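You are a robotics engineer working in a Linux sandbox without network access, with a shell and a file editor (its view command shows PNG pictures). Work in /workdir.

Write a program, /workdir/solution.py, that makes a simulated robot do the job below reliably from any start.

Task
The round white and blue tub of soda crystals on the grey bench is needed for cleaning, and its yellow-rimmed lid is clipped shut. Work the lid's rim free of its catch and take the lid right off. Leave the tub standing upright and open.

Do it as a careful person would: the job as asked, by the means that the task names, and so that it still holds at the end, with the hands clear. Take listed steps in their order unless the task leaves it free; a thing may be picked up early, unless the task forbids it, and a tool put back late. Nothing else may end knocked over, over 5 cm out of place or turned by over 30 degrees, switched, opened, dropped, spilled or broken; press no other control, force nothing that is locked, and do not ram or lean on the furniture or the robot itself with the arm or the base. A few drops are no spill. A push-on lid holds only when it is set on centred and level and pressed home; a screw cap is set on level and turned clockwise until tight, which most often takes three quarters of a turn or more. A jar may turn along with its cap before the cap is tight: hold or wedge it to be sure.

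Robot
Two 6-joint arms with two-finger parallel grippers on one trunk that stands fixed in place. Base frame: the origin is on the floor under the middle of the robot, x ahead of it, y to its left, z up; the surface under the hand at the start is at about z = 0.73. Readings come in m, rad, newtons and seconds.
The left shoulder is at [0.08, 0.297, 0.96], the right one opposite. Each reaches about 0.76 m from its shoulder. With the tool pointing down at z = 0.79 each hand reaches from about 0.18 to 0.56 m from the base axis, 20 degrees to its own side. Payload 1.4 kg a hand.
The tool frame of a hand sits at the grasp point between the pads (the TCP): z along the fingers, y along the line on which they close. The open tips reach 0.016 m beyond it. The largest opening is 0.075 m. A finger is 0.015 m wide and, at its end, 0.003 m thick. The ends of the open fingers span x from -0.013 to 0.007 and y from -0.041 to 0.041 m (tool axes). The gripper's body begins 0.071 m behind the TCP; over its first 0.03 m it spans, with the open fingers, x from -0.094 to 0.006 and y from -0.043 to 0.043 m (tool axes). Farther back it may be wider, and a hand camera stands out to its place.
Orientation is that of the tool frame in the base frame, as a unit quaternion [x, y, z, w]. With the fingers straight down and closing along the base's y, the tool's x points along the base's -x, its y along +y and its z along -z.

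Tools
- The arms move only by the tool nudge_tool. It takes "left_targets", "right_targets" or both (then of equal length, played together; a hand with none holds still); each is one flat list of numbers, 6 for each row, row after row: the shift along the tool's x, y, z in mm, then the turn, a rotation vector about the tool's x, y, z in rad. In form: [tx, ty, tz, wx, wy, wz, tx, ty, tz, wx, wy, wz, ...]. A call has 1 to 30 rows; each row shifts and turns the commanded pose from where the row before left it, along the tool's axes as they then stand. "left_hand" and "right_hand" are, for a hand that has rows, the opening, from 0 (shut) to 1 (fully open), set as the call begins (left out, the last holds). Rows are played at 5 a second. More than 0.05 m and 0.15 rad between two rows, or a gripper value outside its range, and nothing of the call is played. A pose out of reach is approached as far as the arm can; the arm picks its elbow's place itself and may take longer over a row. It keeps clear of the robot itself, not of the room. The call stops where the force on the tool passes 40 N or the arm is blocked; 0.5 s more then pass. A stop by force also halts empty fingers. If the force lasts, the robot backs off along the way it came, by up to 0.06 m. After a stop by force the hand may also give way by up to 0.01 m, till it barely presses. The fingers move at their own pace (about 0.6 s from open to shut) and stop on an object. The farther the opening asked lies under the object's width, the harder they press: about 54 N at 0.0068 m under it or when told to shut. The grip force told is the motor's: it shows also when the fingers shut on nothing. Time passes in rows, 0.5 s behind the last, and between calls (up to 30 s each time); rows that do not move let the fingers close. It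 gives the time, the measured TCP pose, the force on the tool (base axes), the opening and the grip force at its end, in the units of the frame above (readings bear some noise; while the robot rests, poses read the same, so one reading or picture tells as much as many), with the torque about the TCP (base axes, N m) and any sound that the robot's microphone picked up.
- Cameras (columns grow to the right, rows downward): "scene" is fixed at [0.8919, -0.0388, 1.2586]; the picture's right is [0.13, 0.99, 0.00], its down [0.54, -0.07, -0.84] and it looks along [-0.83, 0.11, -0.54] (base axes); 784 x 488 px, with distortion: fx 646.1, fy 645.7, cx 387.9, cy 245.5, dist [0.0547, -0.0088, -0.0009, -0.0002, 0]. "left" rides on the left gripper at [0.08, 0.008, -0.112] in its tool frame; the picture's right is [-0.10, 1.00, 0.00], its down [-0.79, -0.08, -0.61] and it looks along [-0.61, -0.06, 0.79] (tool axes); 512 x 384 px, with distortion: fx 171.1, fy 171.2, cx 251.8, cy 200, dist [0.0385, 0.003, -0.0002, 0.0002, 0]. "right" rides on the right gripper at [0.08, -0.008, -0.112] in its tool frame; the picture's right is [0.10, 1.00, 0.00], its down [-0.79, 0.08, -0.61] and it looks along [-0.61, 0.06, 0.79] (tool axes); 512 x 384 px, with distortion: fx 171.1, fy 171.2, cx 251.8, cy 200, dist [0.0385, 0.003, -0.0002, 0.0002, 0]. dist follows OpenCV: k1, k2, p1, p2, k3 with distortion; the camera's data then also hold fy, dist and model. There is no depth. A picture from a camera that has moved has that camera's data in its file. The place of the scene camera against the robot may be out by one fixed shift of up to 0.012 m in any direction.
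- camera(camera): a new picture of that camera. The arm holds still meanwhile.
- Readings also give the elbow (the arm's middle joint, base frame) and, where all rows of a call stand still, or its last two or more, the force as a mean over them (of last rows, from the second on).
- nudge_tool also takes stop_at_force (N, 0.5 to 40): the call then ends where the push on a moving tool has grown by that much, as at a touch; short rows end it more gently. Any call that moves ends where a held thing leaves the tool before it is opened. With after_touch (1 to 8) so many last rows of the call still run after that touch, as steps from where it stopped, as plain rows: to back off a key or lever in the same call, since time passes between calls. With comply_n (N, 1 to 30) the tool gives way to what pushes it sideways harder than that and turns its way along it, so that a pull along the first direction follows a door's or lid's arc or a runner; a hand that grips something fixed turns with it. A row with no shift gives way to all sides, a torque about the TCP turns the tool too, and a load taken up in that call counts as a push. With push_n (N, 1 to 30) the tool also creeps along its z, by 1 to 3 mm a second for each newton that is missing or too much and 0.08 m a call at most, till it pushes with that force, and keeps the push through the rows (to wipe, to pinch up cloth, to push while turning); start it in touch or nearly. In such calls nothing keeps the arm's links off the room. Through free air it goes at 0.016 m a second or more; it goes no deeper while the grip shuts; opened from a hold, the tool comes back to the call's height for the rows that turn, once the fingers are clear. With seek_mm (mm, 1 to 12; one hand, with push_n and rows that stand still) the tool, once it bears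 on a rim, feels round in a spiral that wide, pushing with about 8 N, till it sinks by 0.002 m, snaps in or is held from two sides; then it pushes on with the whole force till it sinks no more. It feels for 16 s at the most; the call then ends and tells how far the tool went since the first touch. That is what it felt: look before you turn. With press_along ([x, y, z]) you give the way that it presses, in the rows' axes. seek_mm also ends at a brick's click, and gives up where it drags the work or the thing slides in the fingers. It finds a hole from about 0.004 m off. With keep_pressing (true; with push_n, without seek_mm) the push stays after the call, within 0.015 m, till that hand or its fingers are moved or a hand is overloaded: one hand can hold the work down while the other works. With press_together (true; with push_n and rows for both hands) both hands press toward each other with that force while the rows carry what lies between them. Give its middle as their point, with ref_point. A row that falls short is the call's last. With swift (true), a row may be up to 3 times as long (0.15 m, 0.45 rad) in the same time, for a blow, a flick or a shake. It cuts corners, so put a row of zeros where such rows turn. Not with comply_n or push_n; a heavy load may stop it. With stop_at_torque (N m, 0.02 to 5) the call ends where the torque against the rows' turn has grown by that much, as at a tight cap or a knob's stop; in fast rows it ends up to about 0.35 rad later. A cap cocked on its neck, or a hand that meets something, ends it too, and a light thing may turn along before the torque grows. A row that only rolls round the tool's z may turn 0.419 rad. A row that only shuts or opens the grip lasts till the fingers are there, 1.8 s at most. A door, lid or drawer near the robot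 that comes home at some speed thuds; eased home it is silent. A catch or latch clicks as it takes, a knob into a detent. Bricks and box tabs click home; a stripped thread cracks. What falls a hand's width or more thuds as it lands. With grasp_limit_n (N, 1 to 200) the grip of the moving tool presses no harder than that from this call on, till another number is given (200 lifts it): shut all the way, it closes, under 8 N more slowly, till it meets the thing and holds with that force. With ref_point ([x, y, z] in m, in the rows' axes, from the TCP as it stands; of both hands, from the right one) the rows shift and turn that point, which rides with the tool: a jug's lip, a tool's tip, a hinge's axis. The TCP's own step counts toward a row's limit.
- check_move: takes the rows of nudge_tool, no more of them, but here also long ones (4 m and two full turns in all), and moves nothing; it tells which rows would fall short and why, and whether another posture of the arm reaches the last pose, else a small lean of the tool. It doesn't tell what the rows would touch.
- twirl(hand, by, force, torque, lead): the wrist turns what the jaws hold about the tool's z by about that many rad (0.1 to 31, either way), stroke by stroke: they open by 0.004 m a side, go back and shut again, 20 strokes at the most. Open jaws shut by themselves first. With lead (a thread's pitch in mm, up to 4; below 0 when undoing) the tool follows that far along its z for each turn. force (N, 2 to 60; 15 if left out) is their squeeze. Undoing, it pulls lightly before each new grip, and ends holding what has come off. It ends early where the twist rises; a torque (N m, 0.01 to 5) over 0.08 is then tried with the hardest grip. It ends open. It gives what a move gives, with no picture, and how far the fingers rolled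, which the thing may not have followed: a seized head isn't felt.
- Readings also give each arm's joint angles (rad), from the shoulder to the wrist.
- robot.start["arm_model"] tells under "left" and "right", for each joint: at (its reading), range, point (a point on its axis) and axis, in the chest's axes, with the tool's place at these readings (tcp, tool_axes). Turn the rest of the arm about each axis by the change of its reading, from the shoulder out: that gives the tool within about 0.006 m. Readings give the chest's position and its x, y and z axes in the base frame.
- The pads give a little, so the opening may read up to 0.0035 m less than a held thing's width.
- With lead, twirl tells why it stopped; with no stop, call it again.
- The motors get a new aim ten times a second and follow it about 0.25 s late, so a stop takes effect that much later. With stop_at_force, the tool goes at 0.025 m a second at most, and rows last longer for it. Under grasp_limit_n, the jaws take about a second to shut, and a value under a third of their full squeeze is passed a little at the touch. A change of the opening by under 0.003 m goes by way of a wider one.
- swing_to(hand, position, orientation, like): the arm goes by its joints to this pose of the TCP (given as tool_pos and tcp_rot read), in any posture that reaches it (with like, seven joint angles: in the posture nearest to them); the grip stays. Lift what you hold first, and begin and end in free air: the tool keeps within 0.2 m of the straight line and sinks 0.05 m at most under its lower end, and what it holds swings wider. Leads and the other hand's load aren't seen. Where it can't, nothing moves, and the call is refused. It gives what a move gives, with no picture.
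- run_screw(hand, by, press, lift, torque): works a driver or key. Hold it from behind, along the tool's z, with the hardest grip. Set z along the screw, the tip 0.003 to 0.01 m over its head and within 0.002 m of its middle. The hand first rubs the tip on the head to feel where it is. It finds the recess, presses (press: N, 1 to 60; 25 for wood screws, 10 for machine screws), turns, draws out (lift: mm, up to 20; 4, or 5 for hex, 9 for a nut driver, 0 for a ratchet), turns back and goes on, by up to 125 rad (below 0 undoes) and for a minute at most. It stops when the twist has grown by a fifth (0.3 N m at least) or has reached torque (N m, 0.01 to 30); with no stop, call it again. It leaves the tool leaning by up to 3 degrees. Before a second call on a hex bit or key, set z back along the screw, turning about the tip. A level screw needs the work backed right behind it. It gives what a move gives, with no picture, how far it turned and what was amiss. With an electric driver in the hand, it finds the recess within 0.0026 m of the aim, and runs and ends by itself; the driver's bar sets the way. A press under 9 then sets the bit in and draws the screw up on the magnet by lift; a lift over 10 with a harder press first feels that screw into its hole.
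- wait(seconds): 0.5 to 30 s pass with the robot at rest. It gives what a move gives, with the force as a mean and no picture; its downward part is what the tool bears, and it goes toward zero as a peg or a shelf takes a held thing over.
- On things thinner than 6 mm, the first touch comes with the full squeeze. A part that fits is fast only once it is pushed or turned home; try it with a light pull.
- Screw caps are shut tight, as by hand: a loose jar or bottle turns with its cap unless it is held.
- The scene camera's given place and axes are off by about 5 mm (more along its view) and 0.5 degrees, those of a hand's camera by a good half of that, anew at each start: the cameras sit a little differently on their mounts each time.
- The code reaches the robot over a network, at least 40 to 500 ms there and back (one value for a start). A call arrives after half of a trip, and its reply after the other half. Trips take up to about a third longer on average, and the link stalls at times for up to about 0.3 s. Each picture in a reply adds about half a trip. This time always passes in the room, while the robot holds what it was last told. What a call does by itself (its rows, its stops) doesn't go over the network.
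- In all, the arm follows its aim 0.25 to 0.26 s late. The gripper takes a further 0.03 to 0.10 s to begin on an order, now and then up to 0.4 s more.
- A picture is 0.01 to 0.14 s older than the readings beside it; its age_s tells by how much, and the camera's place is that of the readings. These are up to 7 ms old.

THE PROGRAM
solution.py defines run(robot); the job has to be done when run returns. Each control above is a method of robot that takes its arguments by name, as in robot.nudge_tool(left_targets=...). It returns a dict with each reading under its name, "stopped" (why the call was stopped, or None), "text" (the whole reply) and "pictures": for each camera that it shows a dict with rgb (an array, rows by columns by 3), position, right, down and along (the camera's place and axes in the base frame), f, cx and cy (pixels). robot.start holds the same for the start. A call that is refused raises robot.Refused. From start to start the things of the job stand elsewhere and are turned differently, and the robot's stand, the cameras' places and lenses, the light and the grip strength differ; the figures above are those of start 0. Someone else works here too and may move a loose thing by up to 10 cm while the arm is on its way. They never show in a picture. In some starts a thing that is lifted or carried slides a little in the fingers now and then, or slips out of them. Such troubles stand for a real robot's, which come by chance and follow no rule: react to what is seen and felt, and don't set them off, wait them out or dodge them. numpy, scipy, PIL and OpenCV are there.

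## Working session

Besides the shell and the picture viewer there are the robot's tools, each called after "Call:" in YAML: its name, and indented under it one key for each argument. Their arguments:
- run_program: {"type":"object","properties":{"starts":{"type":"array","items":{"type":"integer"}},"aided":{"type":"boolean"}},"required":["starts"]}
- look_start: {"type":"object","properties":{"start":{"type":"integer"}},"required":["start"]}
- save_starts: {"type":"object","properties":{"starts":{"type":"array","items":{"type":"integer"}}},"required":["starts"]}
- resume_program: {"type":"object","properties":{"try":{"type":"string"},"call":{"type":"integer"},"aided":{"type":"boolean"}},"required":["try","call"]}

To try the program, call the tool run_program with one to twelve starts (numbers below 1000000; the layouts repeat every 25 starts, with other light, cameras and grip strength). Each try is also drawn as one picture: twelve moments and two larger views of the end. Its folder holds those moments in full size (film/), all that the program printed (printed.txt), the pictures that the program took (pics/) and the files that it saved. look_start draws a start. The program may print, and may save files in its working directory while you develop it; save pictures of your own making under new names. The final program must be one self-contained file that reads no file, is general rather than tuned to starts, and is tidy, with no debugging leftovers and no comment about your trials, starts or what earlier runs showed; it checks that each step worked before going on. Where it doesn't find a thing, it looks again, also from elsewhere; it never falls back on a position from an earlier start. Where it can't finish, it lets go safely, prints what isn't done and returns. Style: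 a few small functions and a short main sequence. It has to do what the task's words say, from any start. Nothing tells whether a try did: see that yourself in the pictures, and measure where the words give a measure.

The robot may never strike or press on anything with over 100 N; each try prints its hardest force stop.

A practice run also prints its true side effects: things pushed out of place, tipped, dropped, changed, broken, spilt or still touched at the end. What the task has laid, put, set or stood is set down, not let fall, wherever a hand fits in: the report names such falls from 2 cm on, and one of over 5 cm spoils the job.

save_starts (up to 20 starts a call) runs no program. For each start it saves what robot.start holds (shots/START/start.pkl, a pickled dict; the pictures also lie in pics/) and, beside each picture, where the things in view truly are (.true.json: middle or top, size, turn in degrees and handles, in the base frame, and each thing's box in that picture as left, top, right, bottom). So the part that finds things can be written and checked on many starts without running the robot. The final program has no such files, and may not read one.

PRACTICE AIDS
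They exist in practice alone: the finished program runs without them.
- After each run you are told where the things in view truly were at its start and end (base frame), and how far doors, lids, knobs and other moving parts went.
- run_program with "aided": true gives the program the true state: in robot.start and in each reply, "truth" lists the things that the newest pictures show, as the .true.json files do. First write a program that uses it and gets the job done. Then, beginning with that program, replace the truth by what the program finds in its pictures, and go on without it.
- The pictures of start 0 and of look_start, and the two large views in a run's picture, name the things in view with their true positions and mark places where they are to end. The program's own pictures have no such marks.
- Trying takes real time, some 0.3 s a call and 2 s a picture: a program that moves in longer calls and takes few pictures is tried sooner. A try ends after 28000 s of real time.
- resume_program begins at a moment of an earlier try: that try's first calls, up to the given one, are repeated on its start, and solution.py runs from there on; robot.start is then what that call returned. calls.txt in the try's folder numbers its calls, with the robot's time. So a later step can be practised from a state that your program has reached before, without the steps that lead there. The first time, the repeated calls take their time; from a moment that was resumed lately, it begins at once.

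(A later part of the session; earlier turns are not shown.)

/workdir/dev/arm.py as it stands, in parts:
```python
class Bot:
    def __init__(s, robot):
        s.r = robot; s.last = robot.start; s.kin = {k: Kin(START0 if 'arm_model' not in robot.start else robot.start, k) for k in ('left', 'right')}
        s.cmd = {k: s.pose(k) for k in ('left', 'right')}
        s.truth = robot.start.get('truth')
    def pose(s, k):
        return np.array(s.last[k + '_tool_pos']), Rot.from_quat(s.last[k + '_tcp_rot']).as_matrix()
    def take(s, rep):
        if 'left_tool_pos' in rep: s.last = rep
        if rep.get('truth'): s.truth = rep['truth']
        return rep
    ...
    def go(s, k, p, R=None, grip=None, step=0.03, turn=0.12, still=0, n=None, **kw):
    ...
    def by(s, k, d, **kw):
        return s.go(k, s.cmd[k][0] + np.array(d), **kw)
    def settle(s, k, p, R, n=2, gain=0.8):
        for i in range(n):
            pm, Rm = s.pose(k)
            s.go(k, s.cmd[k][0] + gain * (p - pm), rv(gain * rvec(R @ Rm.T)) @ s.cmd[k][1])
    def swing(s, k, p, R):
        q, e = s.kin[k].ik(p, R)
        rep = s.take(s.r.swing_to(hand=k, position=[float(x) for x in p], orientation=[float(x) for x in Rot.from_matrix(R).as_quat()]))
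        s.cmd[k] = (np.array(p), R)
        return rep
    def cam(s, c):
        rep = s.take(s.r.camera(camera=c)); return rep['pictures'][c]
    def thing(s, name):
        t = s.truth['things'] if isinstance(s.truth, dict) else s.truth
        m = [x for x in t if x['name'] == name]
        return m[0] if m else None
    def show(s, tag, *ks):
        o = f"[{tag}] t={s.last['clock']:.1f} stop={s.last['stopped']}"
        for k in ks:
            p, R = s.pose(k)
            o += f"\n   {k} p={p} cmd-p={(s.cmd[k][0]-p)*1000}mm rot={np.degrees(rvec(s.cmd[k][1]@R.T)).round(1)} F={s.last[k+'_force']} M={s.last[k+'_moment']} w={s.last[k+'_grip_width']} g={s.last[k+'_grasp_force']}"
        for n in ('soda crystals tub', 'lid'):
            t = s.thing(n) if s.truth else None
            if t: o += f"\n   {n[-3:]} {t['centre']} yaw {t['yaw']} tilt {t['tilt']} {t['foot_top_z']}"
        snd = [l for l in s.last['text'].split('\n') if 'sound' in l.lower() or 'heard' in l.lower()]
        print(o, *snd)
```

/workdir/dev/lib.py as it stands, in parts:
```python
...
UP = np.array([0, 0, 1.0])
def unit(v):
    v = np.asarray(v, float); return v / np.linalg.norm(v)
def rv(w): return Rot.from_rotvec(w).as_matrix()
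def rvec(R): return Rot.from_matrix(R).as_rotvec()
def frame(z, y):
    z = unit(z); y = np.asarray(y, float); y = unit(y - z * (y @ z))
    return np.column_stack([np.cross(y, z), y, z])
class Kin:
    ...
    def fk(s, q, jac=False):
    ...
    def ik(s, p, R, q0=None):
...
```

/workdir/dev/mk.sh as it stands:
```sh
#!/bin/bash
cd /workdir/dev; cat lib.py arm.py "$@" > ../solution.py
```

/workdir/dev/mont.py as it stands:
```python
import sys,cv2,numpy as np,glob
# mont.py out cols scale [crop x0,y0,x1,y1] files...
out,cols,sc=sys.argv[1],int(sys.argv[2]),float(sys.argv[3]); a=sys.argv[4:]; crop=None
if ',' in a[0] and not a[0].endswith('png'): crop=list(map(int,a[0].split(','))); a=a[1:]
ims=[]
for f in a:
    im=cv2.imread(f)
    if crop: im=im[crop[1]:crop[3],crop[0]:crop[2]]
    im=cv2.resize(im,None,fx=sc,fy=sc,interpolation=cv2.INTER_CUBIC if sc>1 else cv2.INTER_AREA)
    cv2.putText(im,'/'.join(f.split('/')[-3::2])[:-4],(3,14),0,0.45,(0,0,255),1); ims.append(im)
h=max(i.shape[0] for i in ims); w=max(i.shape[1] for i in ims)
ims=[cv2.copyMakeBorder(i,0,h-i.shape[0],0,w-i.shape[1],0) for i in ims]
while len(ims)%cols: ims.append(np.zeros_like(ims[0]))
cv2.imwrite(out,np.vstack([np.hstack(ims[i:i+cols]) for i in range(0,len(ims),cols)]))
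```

View /workdir/dev/v.png

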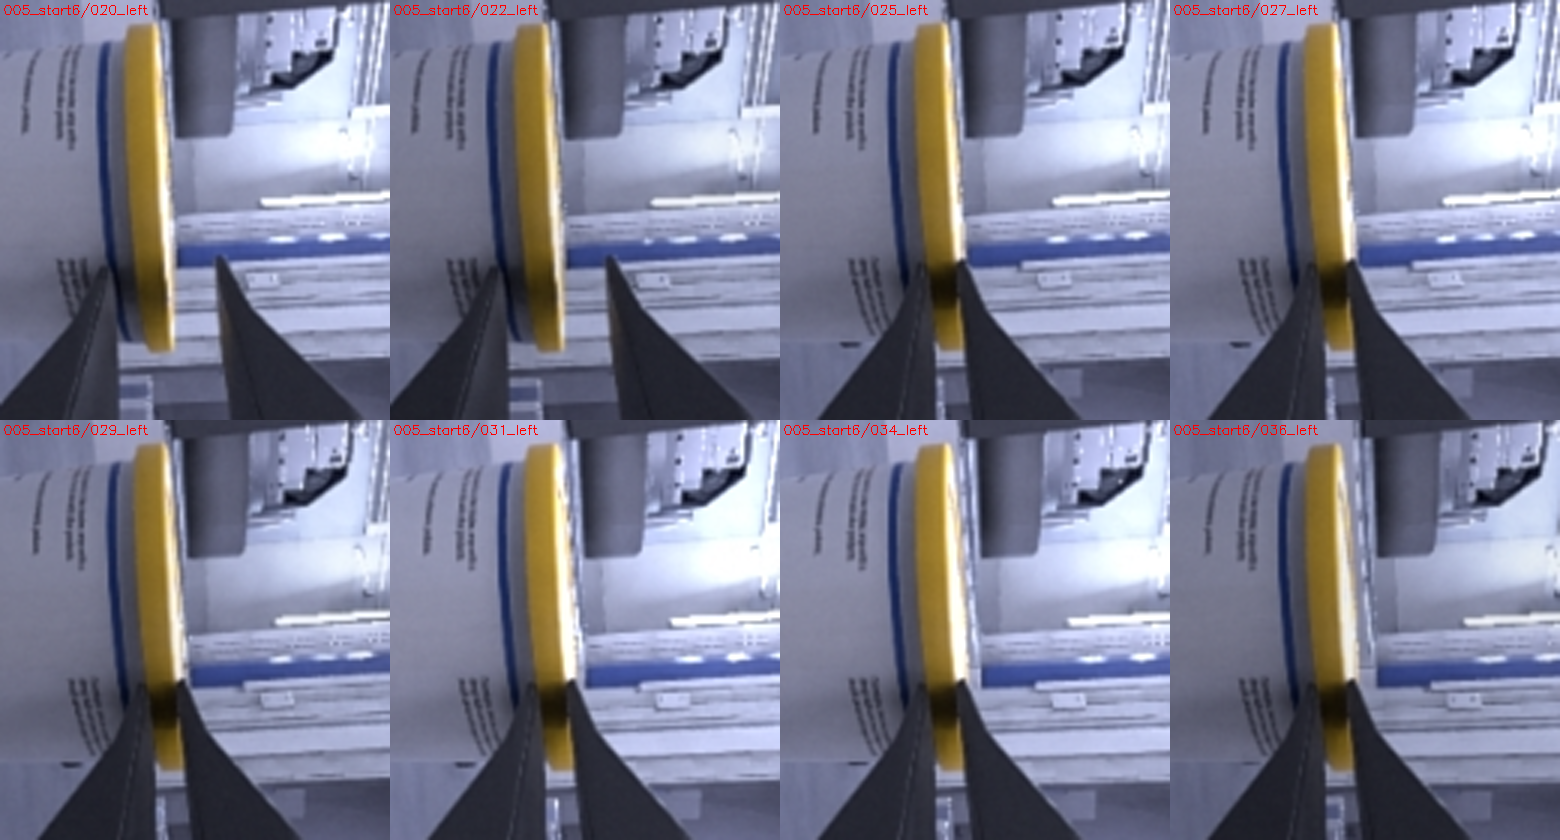

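Call:
run_program:
  starts: [6]
  aided: true

```text
start 6: the program ran to its end; ended at 25 s after 22 calls; force stops 0; side effects: soda tub/cap is still touched; picture: runs/006_start6/film.png
truly, at the start (base frame, m): soda crystals tub middle [0.643, 0.011, 0.784], turned 39.0 degrees; light switch middle [0.441, -0.448, 0.782], turned to 60.0 degrees (shut 0.0, open 60.0); aluminium blank middle [0.575, -0.366, 0.771], turned -135.0 degrees; lid middle [0.643, 0.011, 0.836], turned 39.0 degrees; aluminium blank middle [0.635, -0.306, 0.771], turned -135.0 degrees; vice switch middle [0.391, -0.497, 0.782], turned to 0.0 degrees (shut 0.0, open 60.0); blank rack middle [0.622, -0.354, 0.741], turned -135.0 degrees; main switch middle [0.491, -0.502, 0.795], turned to 90.0 degrees (shut 0.0, open 90.0); aluminium blank middle [0.67, -0.341, 0.771], turned -135.0 degrees; program switch middle [0.338, -0.55, 0.782], turned to 0.0 degrees (shut 0.0, open 60.0)
truly, at the end (base frame, m): soda crystals tub middle [0.633, 0.015, 0.789], turned 38.0 degrees; lid middle [0.64, 0.013, 0.841], turned 38.0 degrees; light switch middle [0.441, -0.448, 0.782], turned to 60.0 degrees (shut 0.0, open 60.0); vice switch middle [0.391, -0.497, 0.782], turned to 0.0 degrees (shut 0.0, open 60.0); milled heart middle [0.791, -0.186, 0.743], turned -138.0 degrees; parts tray middle [0.792, -0.184, 0.739], turned -134.0 degrees; milled heart middle [0.838, -0.139, 0.743], turned -131.0 degrees; program switch middle [0.338, -0.55, 0.782], turned to 0.0 degrees (shut 0.0, open 60.0); main switch middle [0.491, -0.502, 0.795], turned to 90.0 degrees (shut 0.0, open 90.0); aluminium blank middle [0.575, -0.366, 0.771], turned -135.0 degrees; aluminium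 blank middle [0.635, -0.306, 0.771], turned -135.0 degrees; table button middle [0.288, -0.602, 0.775], slid to -0.0 (shut 0.0, open 0.004); chip brush middle [0.969, 0.021, 0.738], turned -131.0 degrees; aluminium blank middle [0.67, -0.341, 0.771], turned -135.0 degrees; blank rack middle [0.622, -0.354, 0.741], turned -135.0 degrees; reset button middle [0.256, -0.634, 0.775], slid to -0.0 (shut 0.0, open 0.004)
truly, parts that move: light switch turns from 0 (shut) to 60 (open) degrees: 60 at the start, 60 to 60 on the way, 60 at the end; vice switch turns from 0 (shut) to 60 (open) degrees: 0 at the start, 0 to 0 on the way, 0 at the end; main switch turns from 0 (shut) to 90 (open) degrees: 90 at the start, 90 to 90 on the way, 90 at the end; program switch turns from 0 (shut) to 60 (open) degrees: 0 at the start, 0 to 0 on the way, 0 at the end; table button slides from 0 (shut) to 4 (open) mm: -0 at the start, -0 to -0 on the way, -0 at the end; reset button slides from 0 (shut) to 4 (open) mm: -0 at the start, -0 to -0 on the way, -0 at the end
[in] t=8.4 stop=None
   left p=[0.5856 0.0388 0.8417] cmd-p=[ 2.2725  0.0923 -6.74  ]mm rot=[ 0.9  0.5 -0.2] F=[-4.8, 1.8, 3.4] M=[-0.1, -0.06, 0.02] w=0.0307 g=0.0
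   tub [0.646, 0.009, 0.784] yaw 39.0 tilt 0 [0.73, 0.837]
   lid [0.646, 0.009, 0.836] yaw 39.0 tilt 0 [0.831, 0.841]
[pinch] t=10.6 stop=None
   left p=[0.5855 0.0393 0.8377] cmd-p=[ 2.3725 -0.4077 -2.74  ]mm rot=[-0.5  0.2 -0.2] F=[-3.2, 2.3, 2.1] M=[0.02, -0.21, 0.03] w=0.0084 g=55.2
   tub [0.646, 0.009, 0.784] yaw 38.0 tilt 0 [0.73, 0.837]
   lid [0.646, 0.009, 0.836] yaw 38.0 tilt 0 [0.831, 0.841]
[up] t=12.9 stop=None
   left p=[0.5857 0.0392 0.839 ] cmd-p=[ 2.1725 -0.3077  7.96  ]mm rot=[-0.8 -0.2 -0.2] F=[3.0, -1.9, -5.2] M=[0.01, -0.34, -0.04] w=0.0084 g=55.1
   tub [0.646, 0.009, 0.784] yaw 38.0 tilt 0 [0.73, 0.837]
   lid [0.646, 0.009, 0.836] yaw 38.0 tilt 0 [0.831, 0.841]
[up] t=15.1 stop=None
   left p=[0.5849 0.0397 0.8415] cmd-p=[ 2.9725 -0.8077 17.46  ]mm rot=[-1.7 -1.6 -0.3] F=[3.3, -1.4, -6.4] M=[0.0, -0.32, 0.05] w=0.0084 g=54.9
   tub [0.645, 0.01, 0.784] yaw 38.0 tilt 1 [0.729, 0.84]
   lid [0.646, 0.01, 0.837] yaw 38.0 tilt 1 [0.831, 0.844]
[up] t=17.3 stop=None
   left p=[0.5834 0.0408 0.8451] cmd-p=[ 4.4725 -1.9077 25.86  ]mm rot=[-2.3 -3.2 -0.1] F=[2.6, -1.6, -5.9] M=[0.04, -0.29, 0.05] w=0.0084 g=54.6
   tub [0.642, 0.011, 0.786] yaw 38.0 tilt 3 [0.729, 0.843]
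   lid [0.644, 0.011, 0.838] yaw 38.0 tilt 3 [0.83, 0.847]
[up] t=19.6 stop=None
   left p=[0.5824 0.0415 0.8483] cmd-p=[ 5.4725 -2.6077 34.66  ]mm rot=[-3.1 -4.6 -0.2] F=[2.6, -2.3, -6.5] M=[0.08, -0.18, 0.01] w=0.0084 g=54.5
   tub [0.639, 0.013, 0.787] yaw 38.0 tilt 4 [0.728, 0.846]
   lid [0.642, 0.011, 0.839] yaw 38.0 tilt 4 [0.828, 0.85]
[up] t=21.8 stop=None
   left p=[0.5809 0.0422 0.8515] cmd-p=[ 6.9725 -3.3077 43.46  ]mm rot=[-3.5 -5.9 -0.2] F=[3.0, -2.4, -8.5] M=[0.04, -0.13, 0.03] w=0.0084 g=55.2
   tub [0.636, 0.014, 0.788] yaw 38.0 tilt 6 [0.727, 0.849]
   lid [0.641, 0.012, 0.84] yaw 38.0 tilt 6 [0.827, 0.853]
[up] t=24.0 stop=None
   left p=[0.5802 0.0431 0.8548] cmd-p=[ 7.6725 -4.2077 52.16  ]mm rot=[-4.1 -7.3 -0.2] F=[2.9, -1.8, -8.6] M=[0.04, -0.12, 0.09] w=0.0084 g=55.3
   tub [0.633, 0.015, 0.789] yaw 38.0 tilt 7 [0.726, 0.852]
   lid [0.64, 0.013, 0.841] yaw 38.0 tilt 8 [0.826, 0.857]
```

```bash
cd /workdir/dev; python3 - <<'E'
s=open('arm.py').read()
s=s.replace("s.truth = robot.start.get('truth')\n","s.truth = robot.start.get('truth'); s.log = []\n",1)
s=s.replace("        o = f\"[{tag}]","        s.log.append((tag, dict(s.cmd), {k: v for k, v in s.last.items() if k != 'pictures'})); pickle.dump(s.log, open('log.pkl', 'wb'))\n        o = f\"[{tag}]",1)
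s+='''    def loaded(s, k, p, R, F, M=(0, 0, 0)):
        """command that holds pose p,R while the tool exerts F, M"""
        q, e = s.kin[k].ik(p, R, s.last[k + '_joint angles'])
        J = s.kin[k].fk(q, True)[2]
        p0, R0 = s.kin[k].fk(q)
        q = q.copy(); q[s.kin[k].idx] += J.T @ np.r_[F, M] / KP
        p1, R1 = s.kin[k].fk(q)
        return p + p1 - p0, R1 @ R0.T @ R
KP = np.array([80, 80, 80, 30, 10, 10.])
'''
open('arm.py','w').write(s)
E
cat > e4.py <<'E'
def run(robot):
    b = Bot(robot)
    c = np.array(b.thing('lid')['centre'])
    k = 'left'
    u = unit([c[0] - .06, c[1] - .3, 0])
    ur = unit([c[0] - .06, c[1] + .3, 0])
    R = frame(u, UP)
    b.by('right', [-0.05, -0.12, 0.05])
    Rt = rv(np.cross(UP, u) * 0.3) @ R
    b.swing(k, c - u * .13 + UP * .03, Rt)
    p = c - u * .09
    R1 = rv(np.cross(UP, u) * 0.03) @ R
    b.go(k, p, R1, grip=0.4)
    b.settle(k, p, R1)
    b.by(k, u * .028, step=.005)
    b.by(k, [0,0,0], grip=0, still=4); b.cam(k); b.show('pinch', k)
    pl, Rl = b.pose(k)
    a = np.radians(40); z = ur * np.cos(a) - UP * np.sin(a)
    Rr = frame(z, np.cross(UP, ur)); pr = c + u * .01 + UP * .005 - z * .016
    b.swing('right', pr + UP * .05, Rr)
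    b.go('right', pr, Rr, grip=0, step=.01); b.cam('scene'); b.show('on', 'right')
    for P in (8, 16, 24):
        b.go('right', *b.loaded('right', pr, Rr, -UP * P), step=.01, still=2); b.cam('right'); b.show(f'P{P}', 'right')
    for F in (5, 10, 15, 20, 25):
        b.go(k, *b.loaded(k, pl, Rl, UP * F), step=.01, still=2); b.cam(k); b.show(f'F{F}', k, 'right')
        if b.last['stopped']: break
    b.cam('scene')
E
./mk.sh e4.py
```

```text
(no output)
```

Call:
run_program:
  starts: [6]
  aided: true

```text
start 6: the program ran to its end; ended at 35 s after 24 calls; force stops 0; side effects: soda tub/cap is still touched; picture: runs/007_start6/film.png
truly, at the start (base frame, m): soda crystals tub middle [0.643, 0.011, 0.784], turned 39.0 degrees; light switch middle [0.441, -0.448, 0.782], turned to 60.0 degrees (shut 0.0, open 60.0); aluminium blank middle [0.575, -0.366, 0.771], turned -135.0 degrees; lid middle [0.643, 0.011, 0.836], turned 39.0 degrees; aluminium blank middle [0.635, -0.306, 0.771], turned -135.0 degrees; vice switch middle [0.391, -0.497, 0.782], turned to 0.0 degrees (shut 0.0, open 60.0); blank rack middle [0.622, -0.354, 0.741], turned -135.0 degrees; main switch middle [0.491, -0.502, 0.795], turned to 90.0 degrees (shut 0.0, open 90.0); aluminium blank middle [0.67, -0.341, 0.771], turned -135.0 degrees; program switch middle [0.338, -0.55, 0.782], turned to 0.0 degrees (shut 0.0, open 60.0)
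truly, at the end (base frame, m): soda crystals tub middle [0.649, 0.006, 0.785], turned 38.0 degrees; lid middle [0.65, 0.006, 0.837], turned 38.0 degrees; milled heart middle [0.838, -0.139, 0.743], turned -131.0 degrees; milled heart middle [0.791, -0.186, 0.743], turned -138.0 degrees; parts tray middle [0.792, -0.184, 0.739], turned -134.0 degrees; chip brush middle [0.969, 0.021, 0.738], turned -131.0 degrees; aluminium blank middle [0.635, -0.306, 0.771], turned -135.0 degrees; aluminium blank middle [0.67, -0.341, 0.771], turned -135.0 degrees; aluminium blank middle [0.575, -0.366, 0.771], turned -135.0 degrees
truly, parts that move: light switch turns from 0 (shut) to 60 (open) degrees: 60 at the start, 60 to 60 on the way, 60 at the end; vice switch turns from 0 (shut) to 60 (open) degrees: 0 at the start, 0 to 0 on the way, 0 at the end; main switch turns from 0 (shut) to 90 (open) degrees: 90 at the start, 90 to 90 on the way, 90 at the end; program switch turns from 0 (shut) to 60 (open) degrees: 0 at the start, 0 to 0 on the way, 0 at the end
, 0.05, -0.02] w=0.0 g=42.8
   tub [0.647, 0.009, 0.784] yaw 38.0 tilt 0 [0.73, 0.837]
   lid [0.647, 0.009, 0.836] yaw 38.0 tilt 0 [0.831, 0.841]
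[P8] t=17.0 stop=None
   right p=[0.6464 0.0052 0.8557] cmd-p=[-29.7376 -17.1608 -65.2667]mm rot=[-5.   9.4  0.1] F=[-1.8, 0.2, 7.4] M=[0.0, 0.05, -0.03] w=0.0 g=42.2
   tub [0.647, 0.009, 0.784] yaw 38.0 tilt 0 [0.73, 0.837]
   lid [0.647, 0.009, 0.836] yaw 38.0 tilt 0 [0.831, 0.841]
[P16] t=20.4 stop=stopped in row 9 (right hand): the arm was blocked; the commanded pose is now the measured one
   right p=[0.6606 0.0122 0.8623] cmd-p=[0. 0. 0.]mm rot=[0. 0. 0.] F=[0.1, 0.5, 1.3] M=[0.05, -0.12, -0.02] w=0.0 g=42.1
   tub [0.647, 0.009, 0.784] yaw 38.0 tilt 0 [0.73, 0.837]
   lid [0.647, 0.009, 0.836] yaw 38.0 tilt 0 [0.831, 0.841]
[P24] t=26.7 stop=stopped in row 24 (right hand): the arm was blocked; the commanded pose is now the measured one
   right p=[0.6629 0.0141 0.8644] cmd-p=[0. 0. 0.]mm rot=[0. 0. 0.] F=[-9.6, -4.5, 1.7] M=[-0.07, 0.01, -0.03] w=0.0 g=42.5
   tub [0.647, 0.009, 0.784] yaw 38.0 tilt 0 [0.73, 0.837]
   lid [0.647, 0.009, 0.836] yaw 38.0 tilt 0 [0.831, 0.841]
[F5] t=29.1 stop=None
   left p=[0.585  0.038  0.8401] cmd-p=[ 7.2788 -2.9836 34.6963]mm rot=[-2.5 -4.7  0.2] F=[2.3, -1.1, -7.6] M=[-0.18, -0.15, -0.02] w=0.0084 g=55.5
   right p=[0.6575 0.0111 0.8581] cmd-p=[5.4 3.  6.3]mm rot=[ 1.  -2.1  0. ] F=[-11.1, -3.8, 1.1] M=[0.06, -0.14, 0.01] w=0.0 g=41.5
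   tub [0.646, 0.009, 0.784] yaw 38.0 tilt 0 [0.73, 0.838]
   lid [0.646, 0.009, 0.836] yaw 38.0 tilt 0 [0.831, 0.841]
[F10] t=31.3 stop=None
   left p=[0.5867 0.0368 0.8436] cmd-p=[ 9.9105 -4.4348 68.4637]mm rot=[ -5.1 -10.4   0.3] F=[-0.5, 1.1, -7.1] M=[-0.09, 0.09, -0.07] w=0.0084 g=55.4
   right p=[0.6578 0.0114 0.8587] cmd-p=[5.1 2.7 5.7]mm rot=[ 1. -2.  0.] F=[-9.1, -3.8, 0.7] M=[0.04, -0.1, -0.01] w=0.0 g=42.8
   tub [0.647, 0.009, 0.785] yaw 38.0 tilt 1 [0.73, 0.84]
   lid [0.648, 0.008, 0.837] yaw 38.0 tilt 1 [0.831, 0.844]
[F15] t=34.0 stop=stopped in row 6 (left hand): the arm was blocked (hand on something outside); the commanded pose is now the measured one
   left p=[0.5885 0.035  0.8415] cmd-p=[0. 0. 0.]mm rot=[0. 0. 0.] F=[-1.1, -0.3, -0.6] M=[-0.17, -0.22, 0.01] w=0.0084 g=54.6
   right p=[0.6602 0.0123 0.863 ] cmd-p=[2.7 1.8 1.4]mm rot=[ 0.7 -1.3 -0. ] F=[1.5, 0.8, -0.4] M=[0.0, -0.04, 0.04] w=0.0 g=42.0
   tub [0.649, 0.006, 0.785] yaw 38.0 tilt 1 [0.73, 0.84]
   lid [0.65, 0.006, 0.837] yaw 38.0 tilt 1 [0.831, 0.844]
```

```bash
cd /workdir/dev; cat > stiff.py <<'E'
from lib import *
import sys
d=pickle.load(open('../shots/6/start.pkl','rb'))
K={s:Kin(d,s) for s in('left','right')}
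for tag,cmd,r in pickle.load(open(sys.argv[1],'rb')):
  for k in sys.argv[2:]:
    q=np.array(r[k+'_joint angles']); p,R,J,_=K[k].fk(q,True)
    qc,e=K[k].ik(*cmd[k],q)
    tau=-J.T@np.r_[r[k+'_force'],r[k+'_moment']]
    print(tag,k,'fkerr',((p-r[k+'_tool_pos'])*1000).round(1),'dq',(qc-q)[K[k].idx].round(3),'tau',tau.round(2))
E
ls ../runs/007_start6; python3 stiff.py ../runs/007_start6/log.pkl left right; head -12 ../runs/007_start6/printed.txt
```

```text
calls.txt
film
film.png
log.pkl
pics
printed.txt
solution.py
pinch left fkerr [ 0.1 -0.2 -0. ] dq [-0.004  0.012 -0.013  0.001 -0.007  0.009] tau [-0.08  0.66 -0.16  0.51 -0.17  0.16]
pinch right fkerr [ 0.  -0.6 -0.3] dq [ 0.001 -0.01   0.009  0.003 -0.008 -0.003] tau [ 0.02  0.32  1.15  0.8  -0.08 -0.03]
on left fkerr [ 0.3 -0.5  0.5] dq [-0.004  0.012 -0.011  0.    -0.007  0.011] tau [-0.59  0.69 -0.11  0.47  0.03  0.23]
on right fkerr [ 0.1 -0.4 -0.4] dq [-0.002  0.016  0.003 -0.007 -0.004 -0.006] tau [ 0.27  1.43  1.16  0.57 -0.08  0.01]
P8 left fkerr [ 0.2 -0.5  0.6] dq [-0.004  0.012 -0.011  0.    -0.007  0.012] tau [-0.56  0.88  0.08  0.55 -0.01  0.23]
P8 right fkerr [0.4 0.2 0.9] dq [-0.002  0.065  0.031  0.091  0.001 -0.002] tau [-0.64  4.55  2.65  0.89  0.17 -0.08]
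P16 left fkerr [0.4 0.  0.4] dq [-0.004  0.012 -0.011  0.    -0.007  0.016] tau [0.13 0.34 0.38 0.14 0.06 0.06]
P16 right fkerr [ 0.9 -0.5  0.9] dq [ 0.001 -0.     0.002  0.    -0.002 -0.001] tau [-0.25  1.01  0.75  0.42  0.04 -0.02]
P24 left fkerr [0.4 0.1 0.6] dq [-0.004  0.012 -0.011  0.    -0.006  0.017] tau [-0.02 -0.02  0.07  0.05  0.03  0.01]
P24 right fkerr [-0.1 -0.1 -0.8] dq [ 0.    -0.001  0.    -0.     0.001  0.001] tau [-0.27  0.06 -1.71 -1.38  0.03  0.01]
F5 left fkerr [-0.  -0.2  0.4] dq [-0.002 -0.029 -0.023 -0.042  0.001 -0.006] tau [ 0.01 -3.76 -1.66 -1.55  0.14 -0.43]
F5 right fkerr [0.1 0.2 0.7] dq [ 0.     0.001  0.005 -0.045  0.001  0.001] tau [-1.2  -0.3  -2.07 -1.55  0.31 -0.07]
F10 left fkerr [ 0.4 -0.2  0.8] dq [-0.002 -0.045 -0.041 -0.114  0.001 -0.021] tau [ 0.38 -4.16 -2.63 -1.7  -0.08 -0.43]
F10 right fkerr [ 0.1  0.  -0.4] dq [ 0.    -0.001  0.007 -0.045  0.001  0.001] tau [-0.55 -0.43 -1.87 -1.37  0.14 -0.04]
F15 left fkerr [-0.3 -0.5 -1. ] dq [-0.    -0.002  0.     0.001  0.002  0.001] tau [-0.44 -0.15 -0.11  0.13  0.08 -0.08]
F15 right fkerr [ 0.4 -1.  -0.4] dq [ 0.002  0.001  0.01  -0.035  0.001  0.001] tau [-0.05 -0.06  0.25  0.24  0.03  0.04]
[pinch] t=10.4 stop=None
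   left p=[0.5855 0.0392 0.8379] cmd-p=[ 2.3725 -0.3077 -2.94  ]mm rot=[-0.5  0.2 -0.2] F=[-3.3, 1.4, 1.7] M=[0.02, -0.17, 0.04] w=0.0084 g=54.8
   tub [0.646, 0.009, 0.784] yaw 38.0 tilt 0 [0.73, 0.837]
   lid [0.646, 0.009, 0.836] yaw 38.0 tilt 0 [0.831, 0.841]
[on] t=14.2 stop=None
   right p=[0.6415 0.0026 0.8618] cmd-p=[ -0.3546  -1.8102 -10.5154]mm rot=[-0.4  0.6  0.1] F=[1.6, 0.4, 2.1] M=[-0.03, 0.05, -0.02] w=0.0 g=42.8
   tub [0.647, 0.009, 0.784] yaw 38.0 tilt 0 [0.73, 0.837]
   lid [0.647, 0.009, 0.836] yaw 38.0 tilt 0 [0.831, 0.841]
[P8] t=17.0 stop=None
   right p=[0.6464 0.0052 0.8557] cmd-p=[-29.7376 -17.1608 -65.2667]mm rot=[-5.   9.4  0.1] F=[-1.8, 0.2, 7.4] M=[0.0, 0.05, -0.03] w=0.0 g=42.2
   tub [0.647, 0.009, 0.784] yaw 38.0 tilt 0 [0.73, 0.837]
   lid [0.647, 0.009, 0.836] yaw 38.0 tilt 0 [0.831, 0.841]
```

View /workdir/runs/007_start6/film.png

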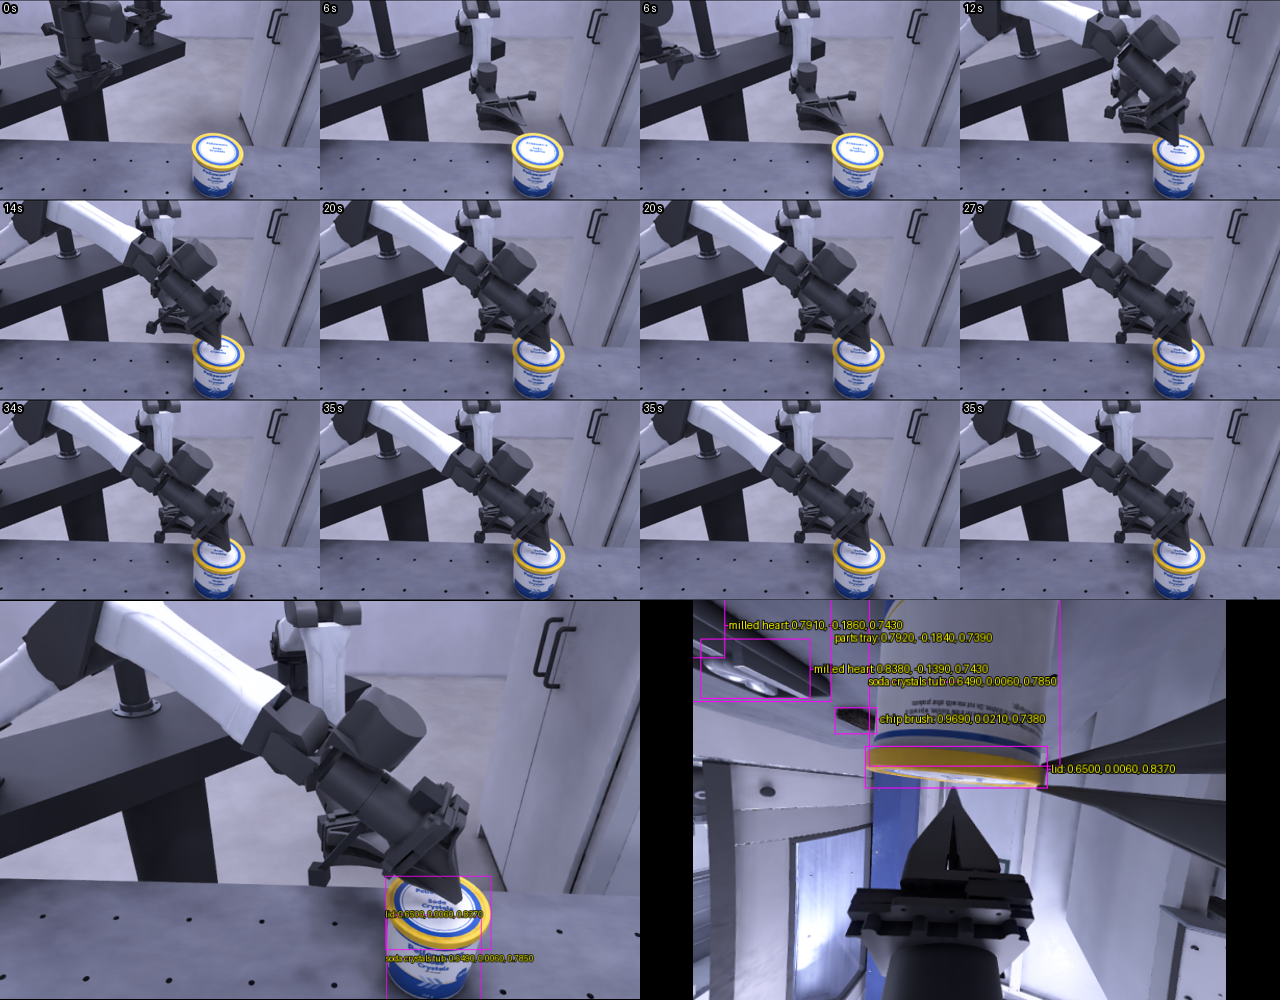

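```bash
cd /workdir/dev; sed -i 's/KP = np.array(\[80, 80, 80, 30, 10, 10.\])/KP = np.array([80, 80, 80, 10, 10, 10.])/' arm.py
python3 - <<'E'
s=open('arm.py').read()
s=s.replace("""            o += f"\\n   {k} p={p} cmd-p={(s.cmd[k][0]-p)*1000}mm rot={np.degrees(rvec(s.cmd[k][1]@R.T)).round(1)} F={s.last[k+'_force']} M={s.last[k+'_moment']} w={s.last[k+'_grip_width']} g={s.last[k+'_grasp_force']}\"""",
"""            q = np.array(s.last[k + '_joint angles']); dq = (s.kin[k].ik(*s.cmd[k], q)[0] - q)[s.kin[k].idx]
            o += f"\\n   {k[0]} p={p} dq={dq.round(2)} F={s.last[k+'_force']} w={s.last[k+'_grip_width']}\"""")
s=s.replace("""if t: o += f"\\n   {n[-3:]} {t['centre']} yaw {t['yaw']} tilt {t['tilt']} {t['foot_top_z']}\"""","""if t: o += f"{chr(10) if n != 'lid' else ''}   {n[-3:]} {t['centre']} yaw {t['yaw']} tilt {t['tilt']}\"""")
s=s.replace("snd = [l for l in s.last['text'].split('\\n') if 'sound' in l.lower() or 'heard' in l.lower()]","snd = s.notes; s.notes = []")
s=s.replace("s.log = []","s.log = []; s.notes = []")
s=s.replace("        if rep.get('truth')","        s.notes += [l for l in rep['text'].split('\\n') if not l.startswith(('left_', 'right_', 'chest', 'clock')) and 'picture' not in l]\n        if rep.get('truth')")
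open('arm.py','w').write(s)
E
cat > e5.py <<'E'
BASE = {'left': np.array([.06, .3, 0]), 'right': np.array([.06, -.3, 0])}
def toward(k, c): return unit((c - BASE[k]) * [1, 1, 0])
def run(robot):
    b = Bot(robot)
    c = np.array(b.thing('lid')['centre'])
    k, h = 'right', 'left'
    u, uh = toward(k, c), toward(h, c)
    R = frame(u, UP if k == 'left' else -UP)
    b.by(h, [-0.05, 0.12 * np.sign(BASE[h][1]), 0.05])
    b.swing(k, c - u * .13 + UP * .03, rv(np.cross(UP, u) * 0.3) @ R)
    p = c - u * .09
    b.go(k, p, R, grip=0.4)
    b.settle(k, p, R); b.cam(k); b.show('pre', k)
    for i in range(12):
        b.by(k, u * .004); b.cam(k)
        if np.linalg.norm(np.array(b.thing('lid')['centre']) - c) > .0025: break
    b.by(k, [0,0,0], grip=0, still=4); b.cam(k); b.show('pinch', k)
    pl, Rl = b.pose(k)
    a = np.radians(55); z = uh * np.cos(a) - UP * np.sin(a)
    Rr = frame(z, np.cross(UP, uh)); pr = c + u * .02 + UP * .005 - z * .016
    b.swing(h, pr + UP * .05, Rr)
    b.go(h, pr, Rr, grip=0, step=.01); b.cam('scene'); b.show('on', h)
    for i in range(2):
        b.by(h, [0, 0, 0], still=15, push_n=18, press_along=list(Rr.T @ -UP), keep_pressing=True); b.show('push', h)
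    b.cam(h)
    for F in (4, 7, 10, 13, 16, 20):
        b.go(k, *b.loaded(k, pl, Rl, UP * F), step=.015); b.cam(k); b.show(f'F{F}', k, h)
        if b.last['stopped']: break
    b.cam('scene')
E
./mk.sh e5.py
```

```text
(no output)
```

Call:
run_program:
  starts: [10]
  aided: true

```text
start 10: the program ran to its end; ended at 40 s after 33 calls; force stops 0; side effects: soda tub/cap is still touched; picture: runs/008_start10/film.png
truly, at the start (base frame, m): soda crystals tub middle [0.624, 0.184, 0.784], turned -62.0 degrees; lid middle [0.624, 0.184, 0.836], turned -62.0 degrees; aluminium blank middle [0.541, -0.251, 0.771], turned -135.0 degrees; aluminium blank middle [0.601, -0.191, 0.771], turned -135.0 degrees; blank rack middle [0.588, -0.239, 0.741], turned -135.0 degrees; aluminium blank middle [0.636, -0.227, 0.771], turned -135.0 degrees; light switch middle [0.405, -0.412, 0.782], turned to 60.0 degrees (shut 0.0, open 60.0); vice switch middle [0.356, -0.462, 0.782], turned to 0.0 degrees (shut 0.0, open 60.0); main switch middle [0.455, -0.467, 0.795], turned to 90.0 degrees (shut 0.0, open 90.0)
truly, at the end (base frame, m): soda crystals tub middle [0.671, 0.182, 0.784], turned -68.0 degrees; lid middle [0.671, 0.182, 0.836], turned -68.0 degrees; chip brush middle [0.935, 0.136, 0.738], turned -131.0 degrees; milled heart middle [0.804, -0.024, 0.743], turned -131.0 degrees; milled heart middle [0.757, -0.071, 0.743], turned -138.0 degrees; parts tray middle [0.758, -0.069, 0.739], turned -134.0 degrees; aluminium blank middle [0.601, -0.191, 0.771], turned -135.0 degrees; aluminium blank middle [0.636, -0.227, 0.771], turned -135.0 degrees; aluminium blank middle [0.541, -0.251, 0.771], turned -135.0 degrees
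truly, parts that move: light switch turns from 0 (shut) to 60 (open) degrees: 60 at the start, 60 to 60 on the way, 60 at the end; vice switch turns from 0 (shut) to 60 (open) degrees: 0 at the start, 0 to 0 on the way, 0 at the end; main switch turns from 0 (shut) to 90 (open) degrees: 90 at the start, 90 to 90 on the way, 90 at the end
.9] w=0.0
   l p=[0.7171 0.183  0.8639] dq=[-0.  0. -0.  0.  0.  0.] F=[-5.9, 1.1, -0.4] w=0.0
   tub [0.671, 0.182, 0.784] yaw -68.0 tilt 0   lid [0.671, 0.182, 0.836] yaw -68.0 tilt 0 taken right joints allow a turn about the tool's z of: [3.491, -0.349] stops so far: 1 taken
[F7] t=31.3 stop=None
   r p=[0.5686 0.1365 0.9233] dq=[-0.   -0.01 -0.   -0.   -0.   -0.01] F=[-2.7, -2.2, 0.1] w=0.0
   l p=[0.717  0.183  0.8639] dq=[-0.  0.  0. -0.  0.  0.] F=[-6.4, 0.9, 0.3] w=0.0
   tub [0.671, 0.182, 0.784] yaw -68.0 tilt 0   lid [0.671, 0.182, 0.836] yaw -68.0 tilt 0 right joints allow a turn about the tool's z of: [3.491, -0.349] stops so far: 1 taken
[F10] t=33.3 stop=None
   r p=[0.5655 0.1345 0.9598] dq=[-0.   -0.01 -0.   -0.01 -0.   -0.  ] F=[-0.1, -1.7, -1.9] w=0.0
   l p=[0.717  0.183  0.8639] dq=[-0.  0.  0. -0.  0.  0.] F=[-6.7, 1.1, -1.1] w=0.0
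   tub [0.671, 0.182, 0.784] yaw -68.0 tilt 0   lid [0.671, 0.182, 0.836] yaw -68.0 tilt 0 right joints allow a turn about the tool's z of: [3.491, -0.349] stops so far: 1 taken
[F13] t=35.3 stop=None
   r p=[0.5623 0.1289 0.9947] dq=[ 0.   -0.01  0.   -0.01 -0.01 -0.01] F=[-3.1, -3.7, 2.9] w=0.0
   l p=[0.717  0.183  0.8639] dq=[-0.  0.  0. -0.  0.  0.] F=[-5.0, 1.3, 0.1] w=0.0
   tub [0.671, 0.182, 0.784] yaw -68.0 tilt 0   lid [0.671, 0.182, 0.836] yaw -68.0 tilt 0 right joints allow a turn about the tool's z of: [3.491, -0.349] stops so far: 1 taken
[F16] t=37.2 stop=None
   r p=[0.5576 0.1252 1.0192] dq=[-0.   -0.02 -0.01 -0.01 -0.01 -0.01] F=[0.6, 1.0, -1.5] w=0.0
   l p=[0.7169 0.183  0.8639] dq=[-0.  0.  0. -0.  0.  0.] F=[-5.6, 0.5, -0.1] w=0.0
   tub [0.671, 0.182, 0.784] yaw -68.0 tilt 0   lid [0.671, 0.182, 0.836] yaw -68.0 tilt 0 right hand out of reach, approached as far as the arm can: row 3 (row 3: joint 4 at its end (1 is at the shoulder); short by 0.012 m and 0.035 rad) right joints allow a turn about the tool's z of: [0.175, -0.349] stops so far: 1 taken
[F20] t=38.8 stop=None
   r p=[0.5575 0.125  1.0229] dq=[-0.   -0.05 -0.01 -0.01 -0.01 -0.03] F=[-1.0, -1.2, -0.7] w=0.0
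   l p=[0.7169 0.183  0.8639] dq=[-0.    0.    0.   -0.01  0.    0.  ] F=[-5.1, 2.0, -1.0] w=0.0
   tub [0.671, 0.182, 0.784] yaw -68.0 tilt 0   lid [0.671, 0.182, 0.836] yaw -68.0 tilt 0 right hand out of reach, approached as far as the arm can: row 1 (row 1: joint 4 at its end (1 is at the shoulder); short by 0.009 m and 0.035 rad) right joints allow a turn about the tool's z of: [0.175, -0.349] stops so far: 1 taken
```

```bash
cd /workdir; sed -i "s/'chest', 'clock')) and 'picture' not in l/'chest', 'clock', 'taken', 'stops so far')) and 'picture' not in l and 'joints allow' not in l/" dev/arm.py; head -17 runs/008_start10/printed.txt | sed 's/right joints allow[^]]*\]//g; s/left joints allow[^]]*\]//g; s/taken//g' | cut -c1-700
```

```text
[pre] t=7.0 stop=None
   r p=[0.5561 0.126  0.8356] dq=[-0.    0.02 -0.01 -0.01 -0.   -0.  ] F=[-3.8, -4.0, 4.7] w=0.0295
   tub [0.624, 0.184, 0.784] yaw -62.0 tilt 0   lid [0.624, 0.184, 0.836] yaw -62.0 tilt 0     
[pinch] t=14.1 stop=None
   r p=[0.5664 0.1349 0.8413] dq=[-0.    0.01  0.    0.02 -0.01 -0.  ] F=[-3.5, -3.2, 3.6] w=0.0
   tub [0.629, 0.188, 0.784] yaw -61.0 tilt 0   lid [0.629, 0.188, 0.836] yaw -61.0 tilt 0        
[on] t=18.1 stop=None
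   l p=[0.6322 0.1982 0.863 ] dq=[-0.    0.01  0.   -0.   -0.    0.  ] F=[1.3, 0.1, 2.8] w=0.0
   tub [0.629, 0.188, 0.784] yaw -61.0 tilt 0   lid [0.629, 0.188, 0.836] yaw -61.0 tilt 0  
[push] t=22.6 stop=None
   l p=[0.6714 0.1911 0.8591] dq=[-0.   -0.01 -0.07  0.29  0.    0.  ] F=[-3.5, 0.9, 12.0] w=0.0
   tub [0.671, 0.182, 0.784] yaw -68.0 tilt 0   lid [0.671, 0.182, 0.836] yaw -68.0 tilt 0 
[push] t=27.1 stop=stopped in row 16 (left hand): the arm was blocked (hand on something outside); the commanded pose is now the measured one
   l p=[0.7171 0.183  0.8636] dq=[-0.  0. -0.  0. -0.  0.] F=[-6.6, 0.7, 1.4] w=0.0
   tub [0.671, 0.182, 0.784] yaw -68.0 tilt 0   lid [0.671, 0.182, 0.836] yaw -68.0 tilt 0  stops so far: 1 stopped in row 16 (left hand): the arm was blocked (hand on something outside); the commanded pose is now the measured one
[F4] t=29.4 stop=None
   r p=[0.5669 0.1367 0.8813] dq=[-0.   -0.01 -0.01 -0.   -0.   -0.  ] F=[-1.1, -1.7, -1.9] w=0.0
```

View /workdir/runs/008_start10/film.png

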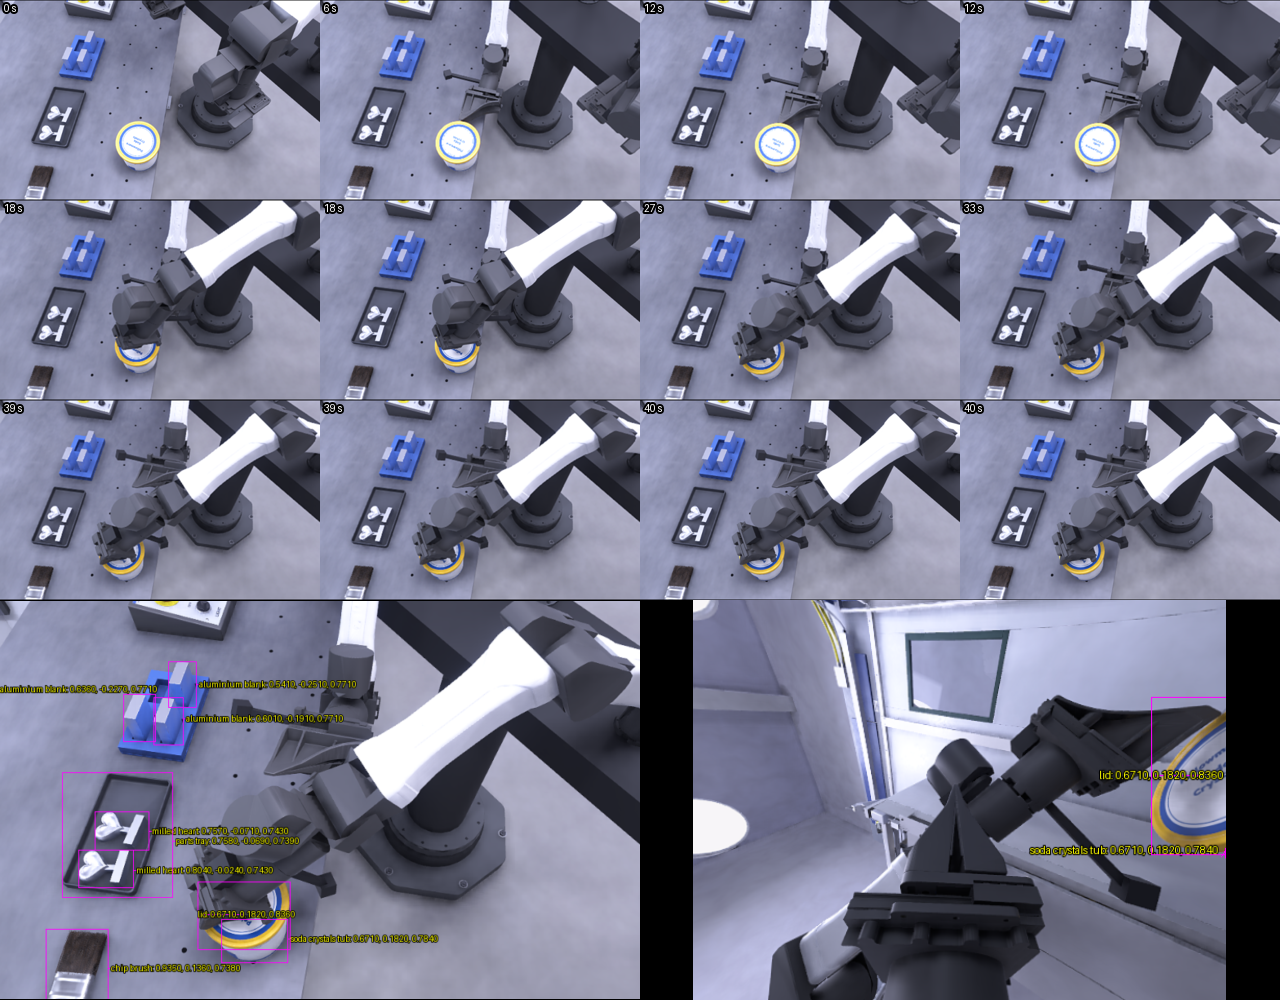

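```bash
cd /workdir/dev; python3 mont.py v.png 4 2 166,70,346,250 $(ls ../runs/008_start10/pics/*right.png | sed -n '2p;5p;7p;8p')
```

```text
(no output)
```

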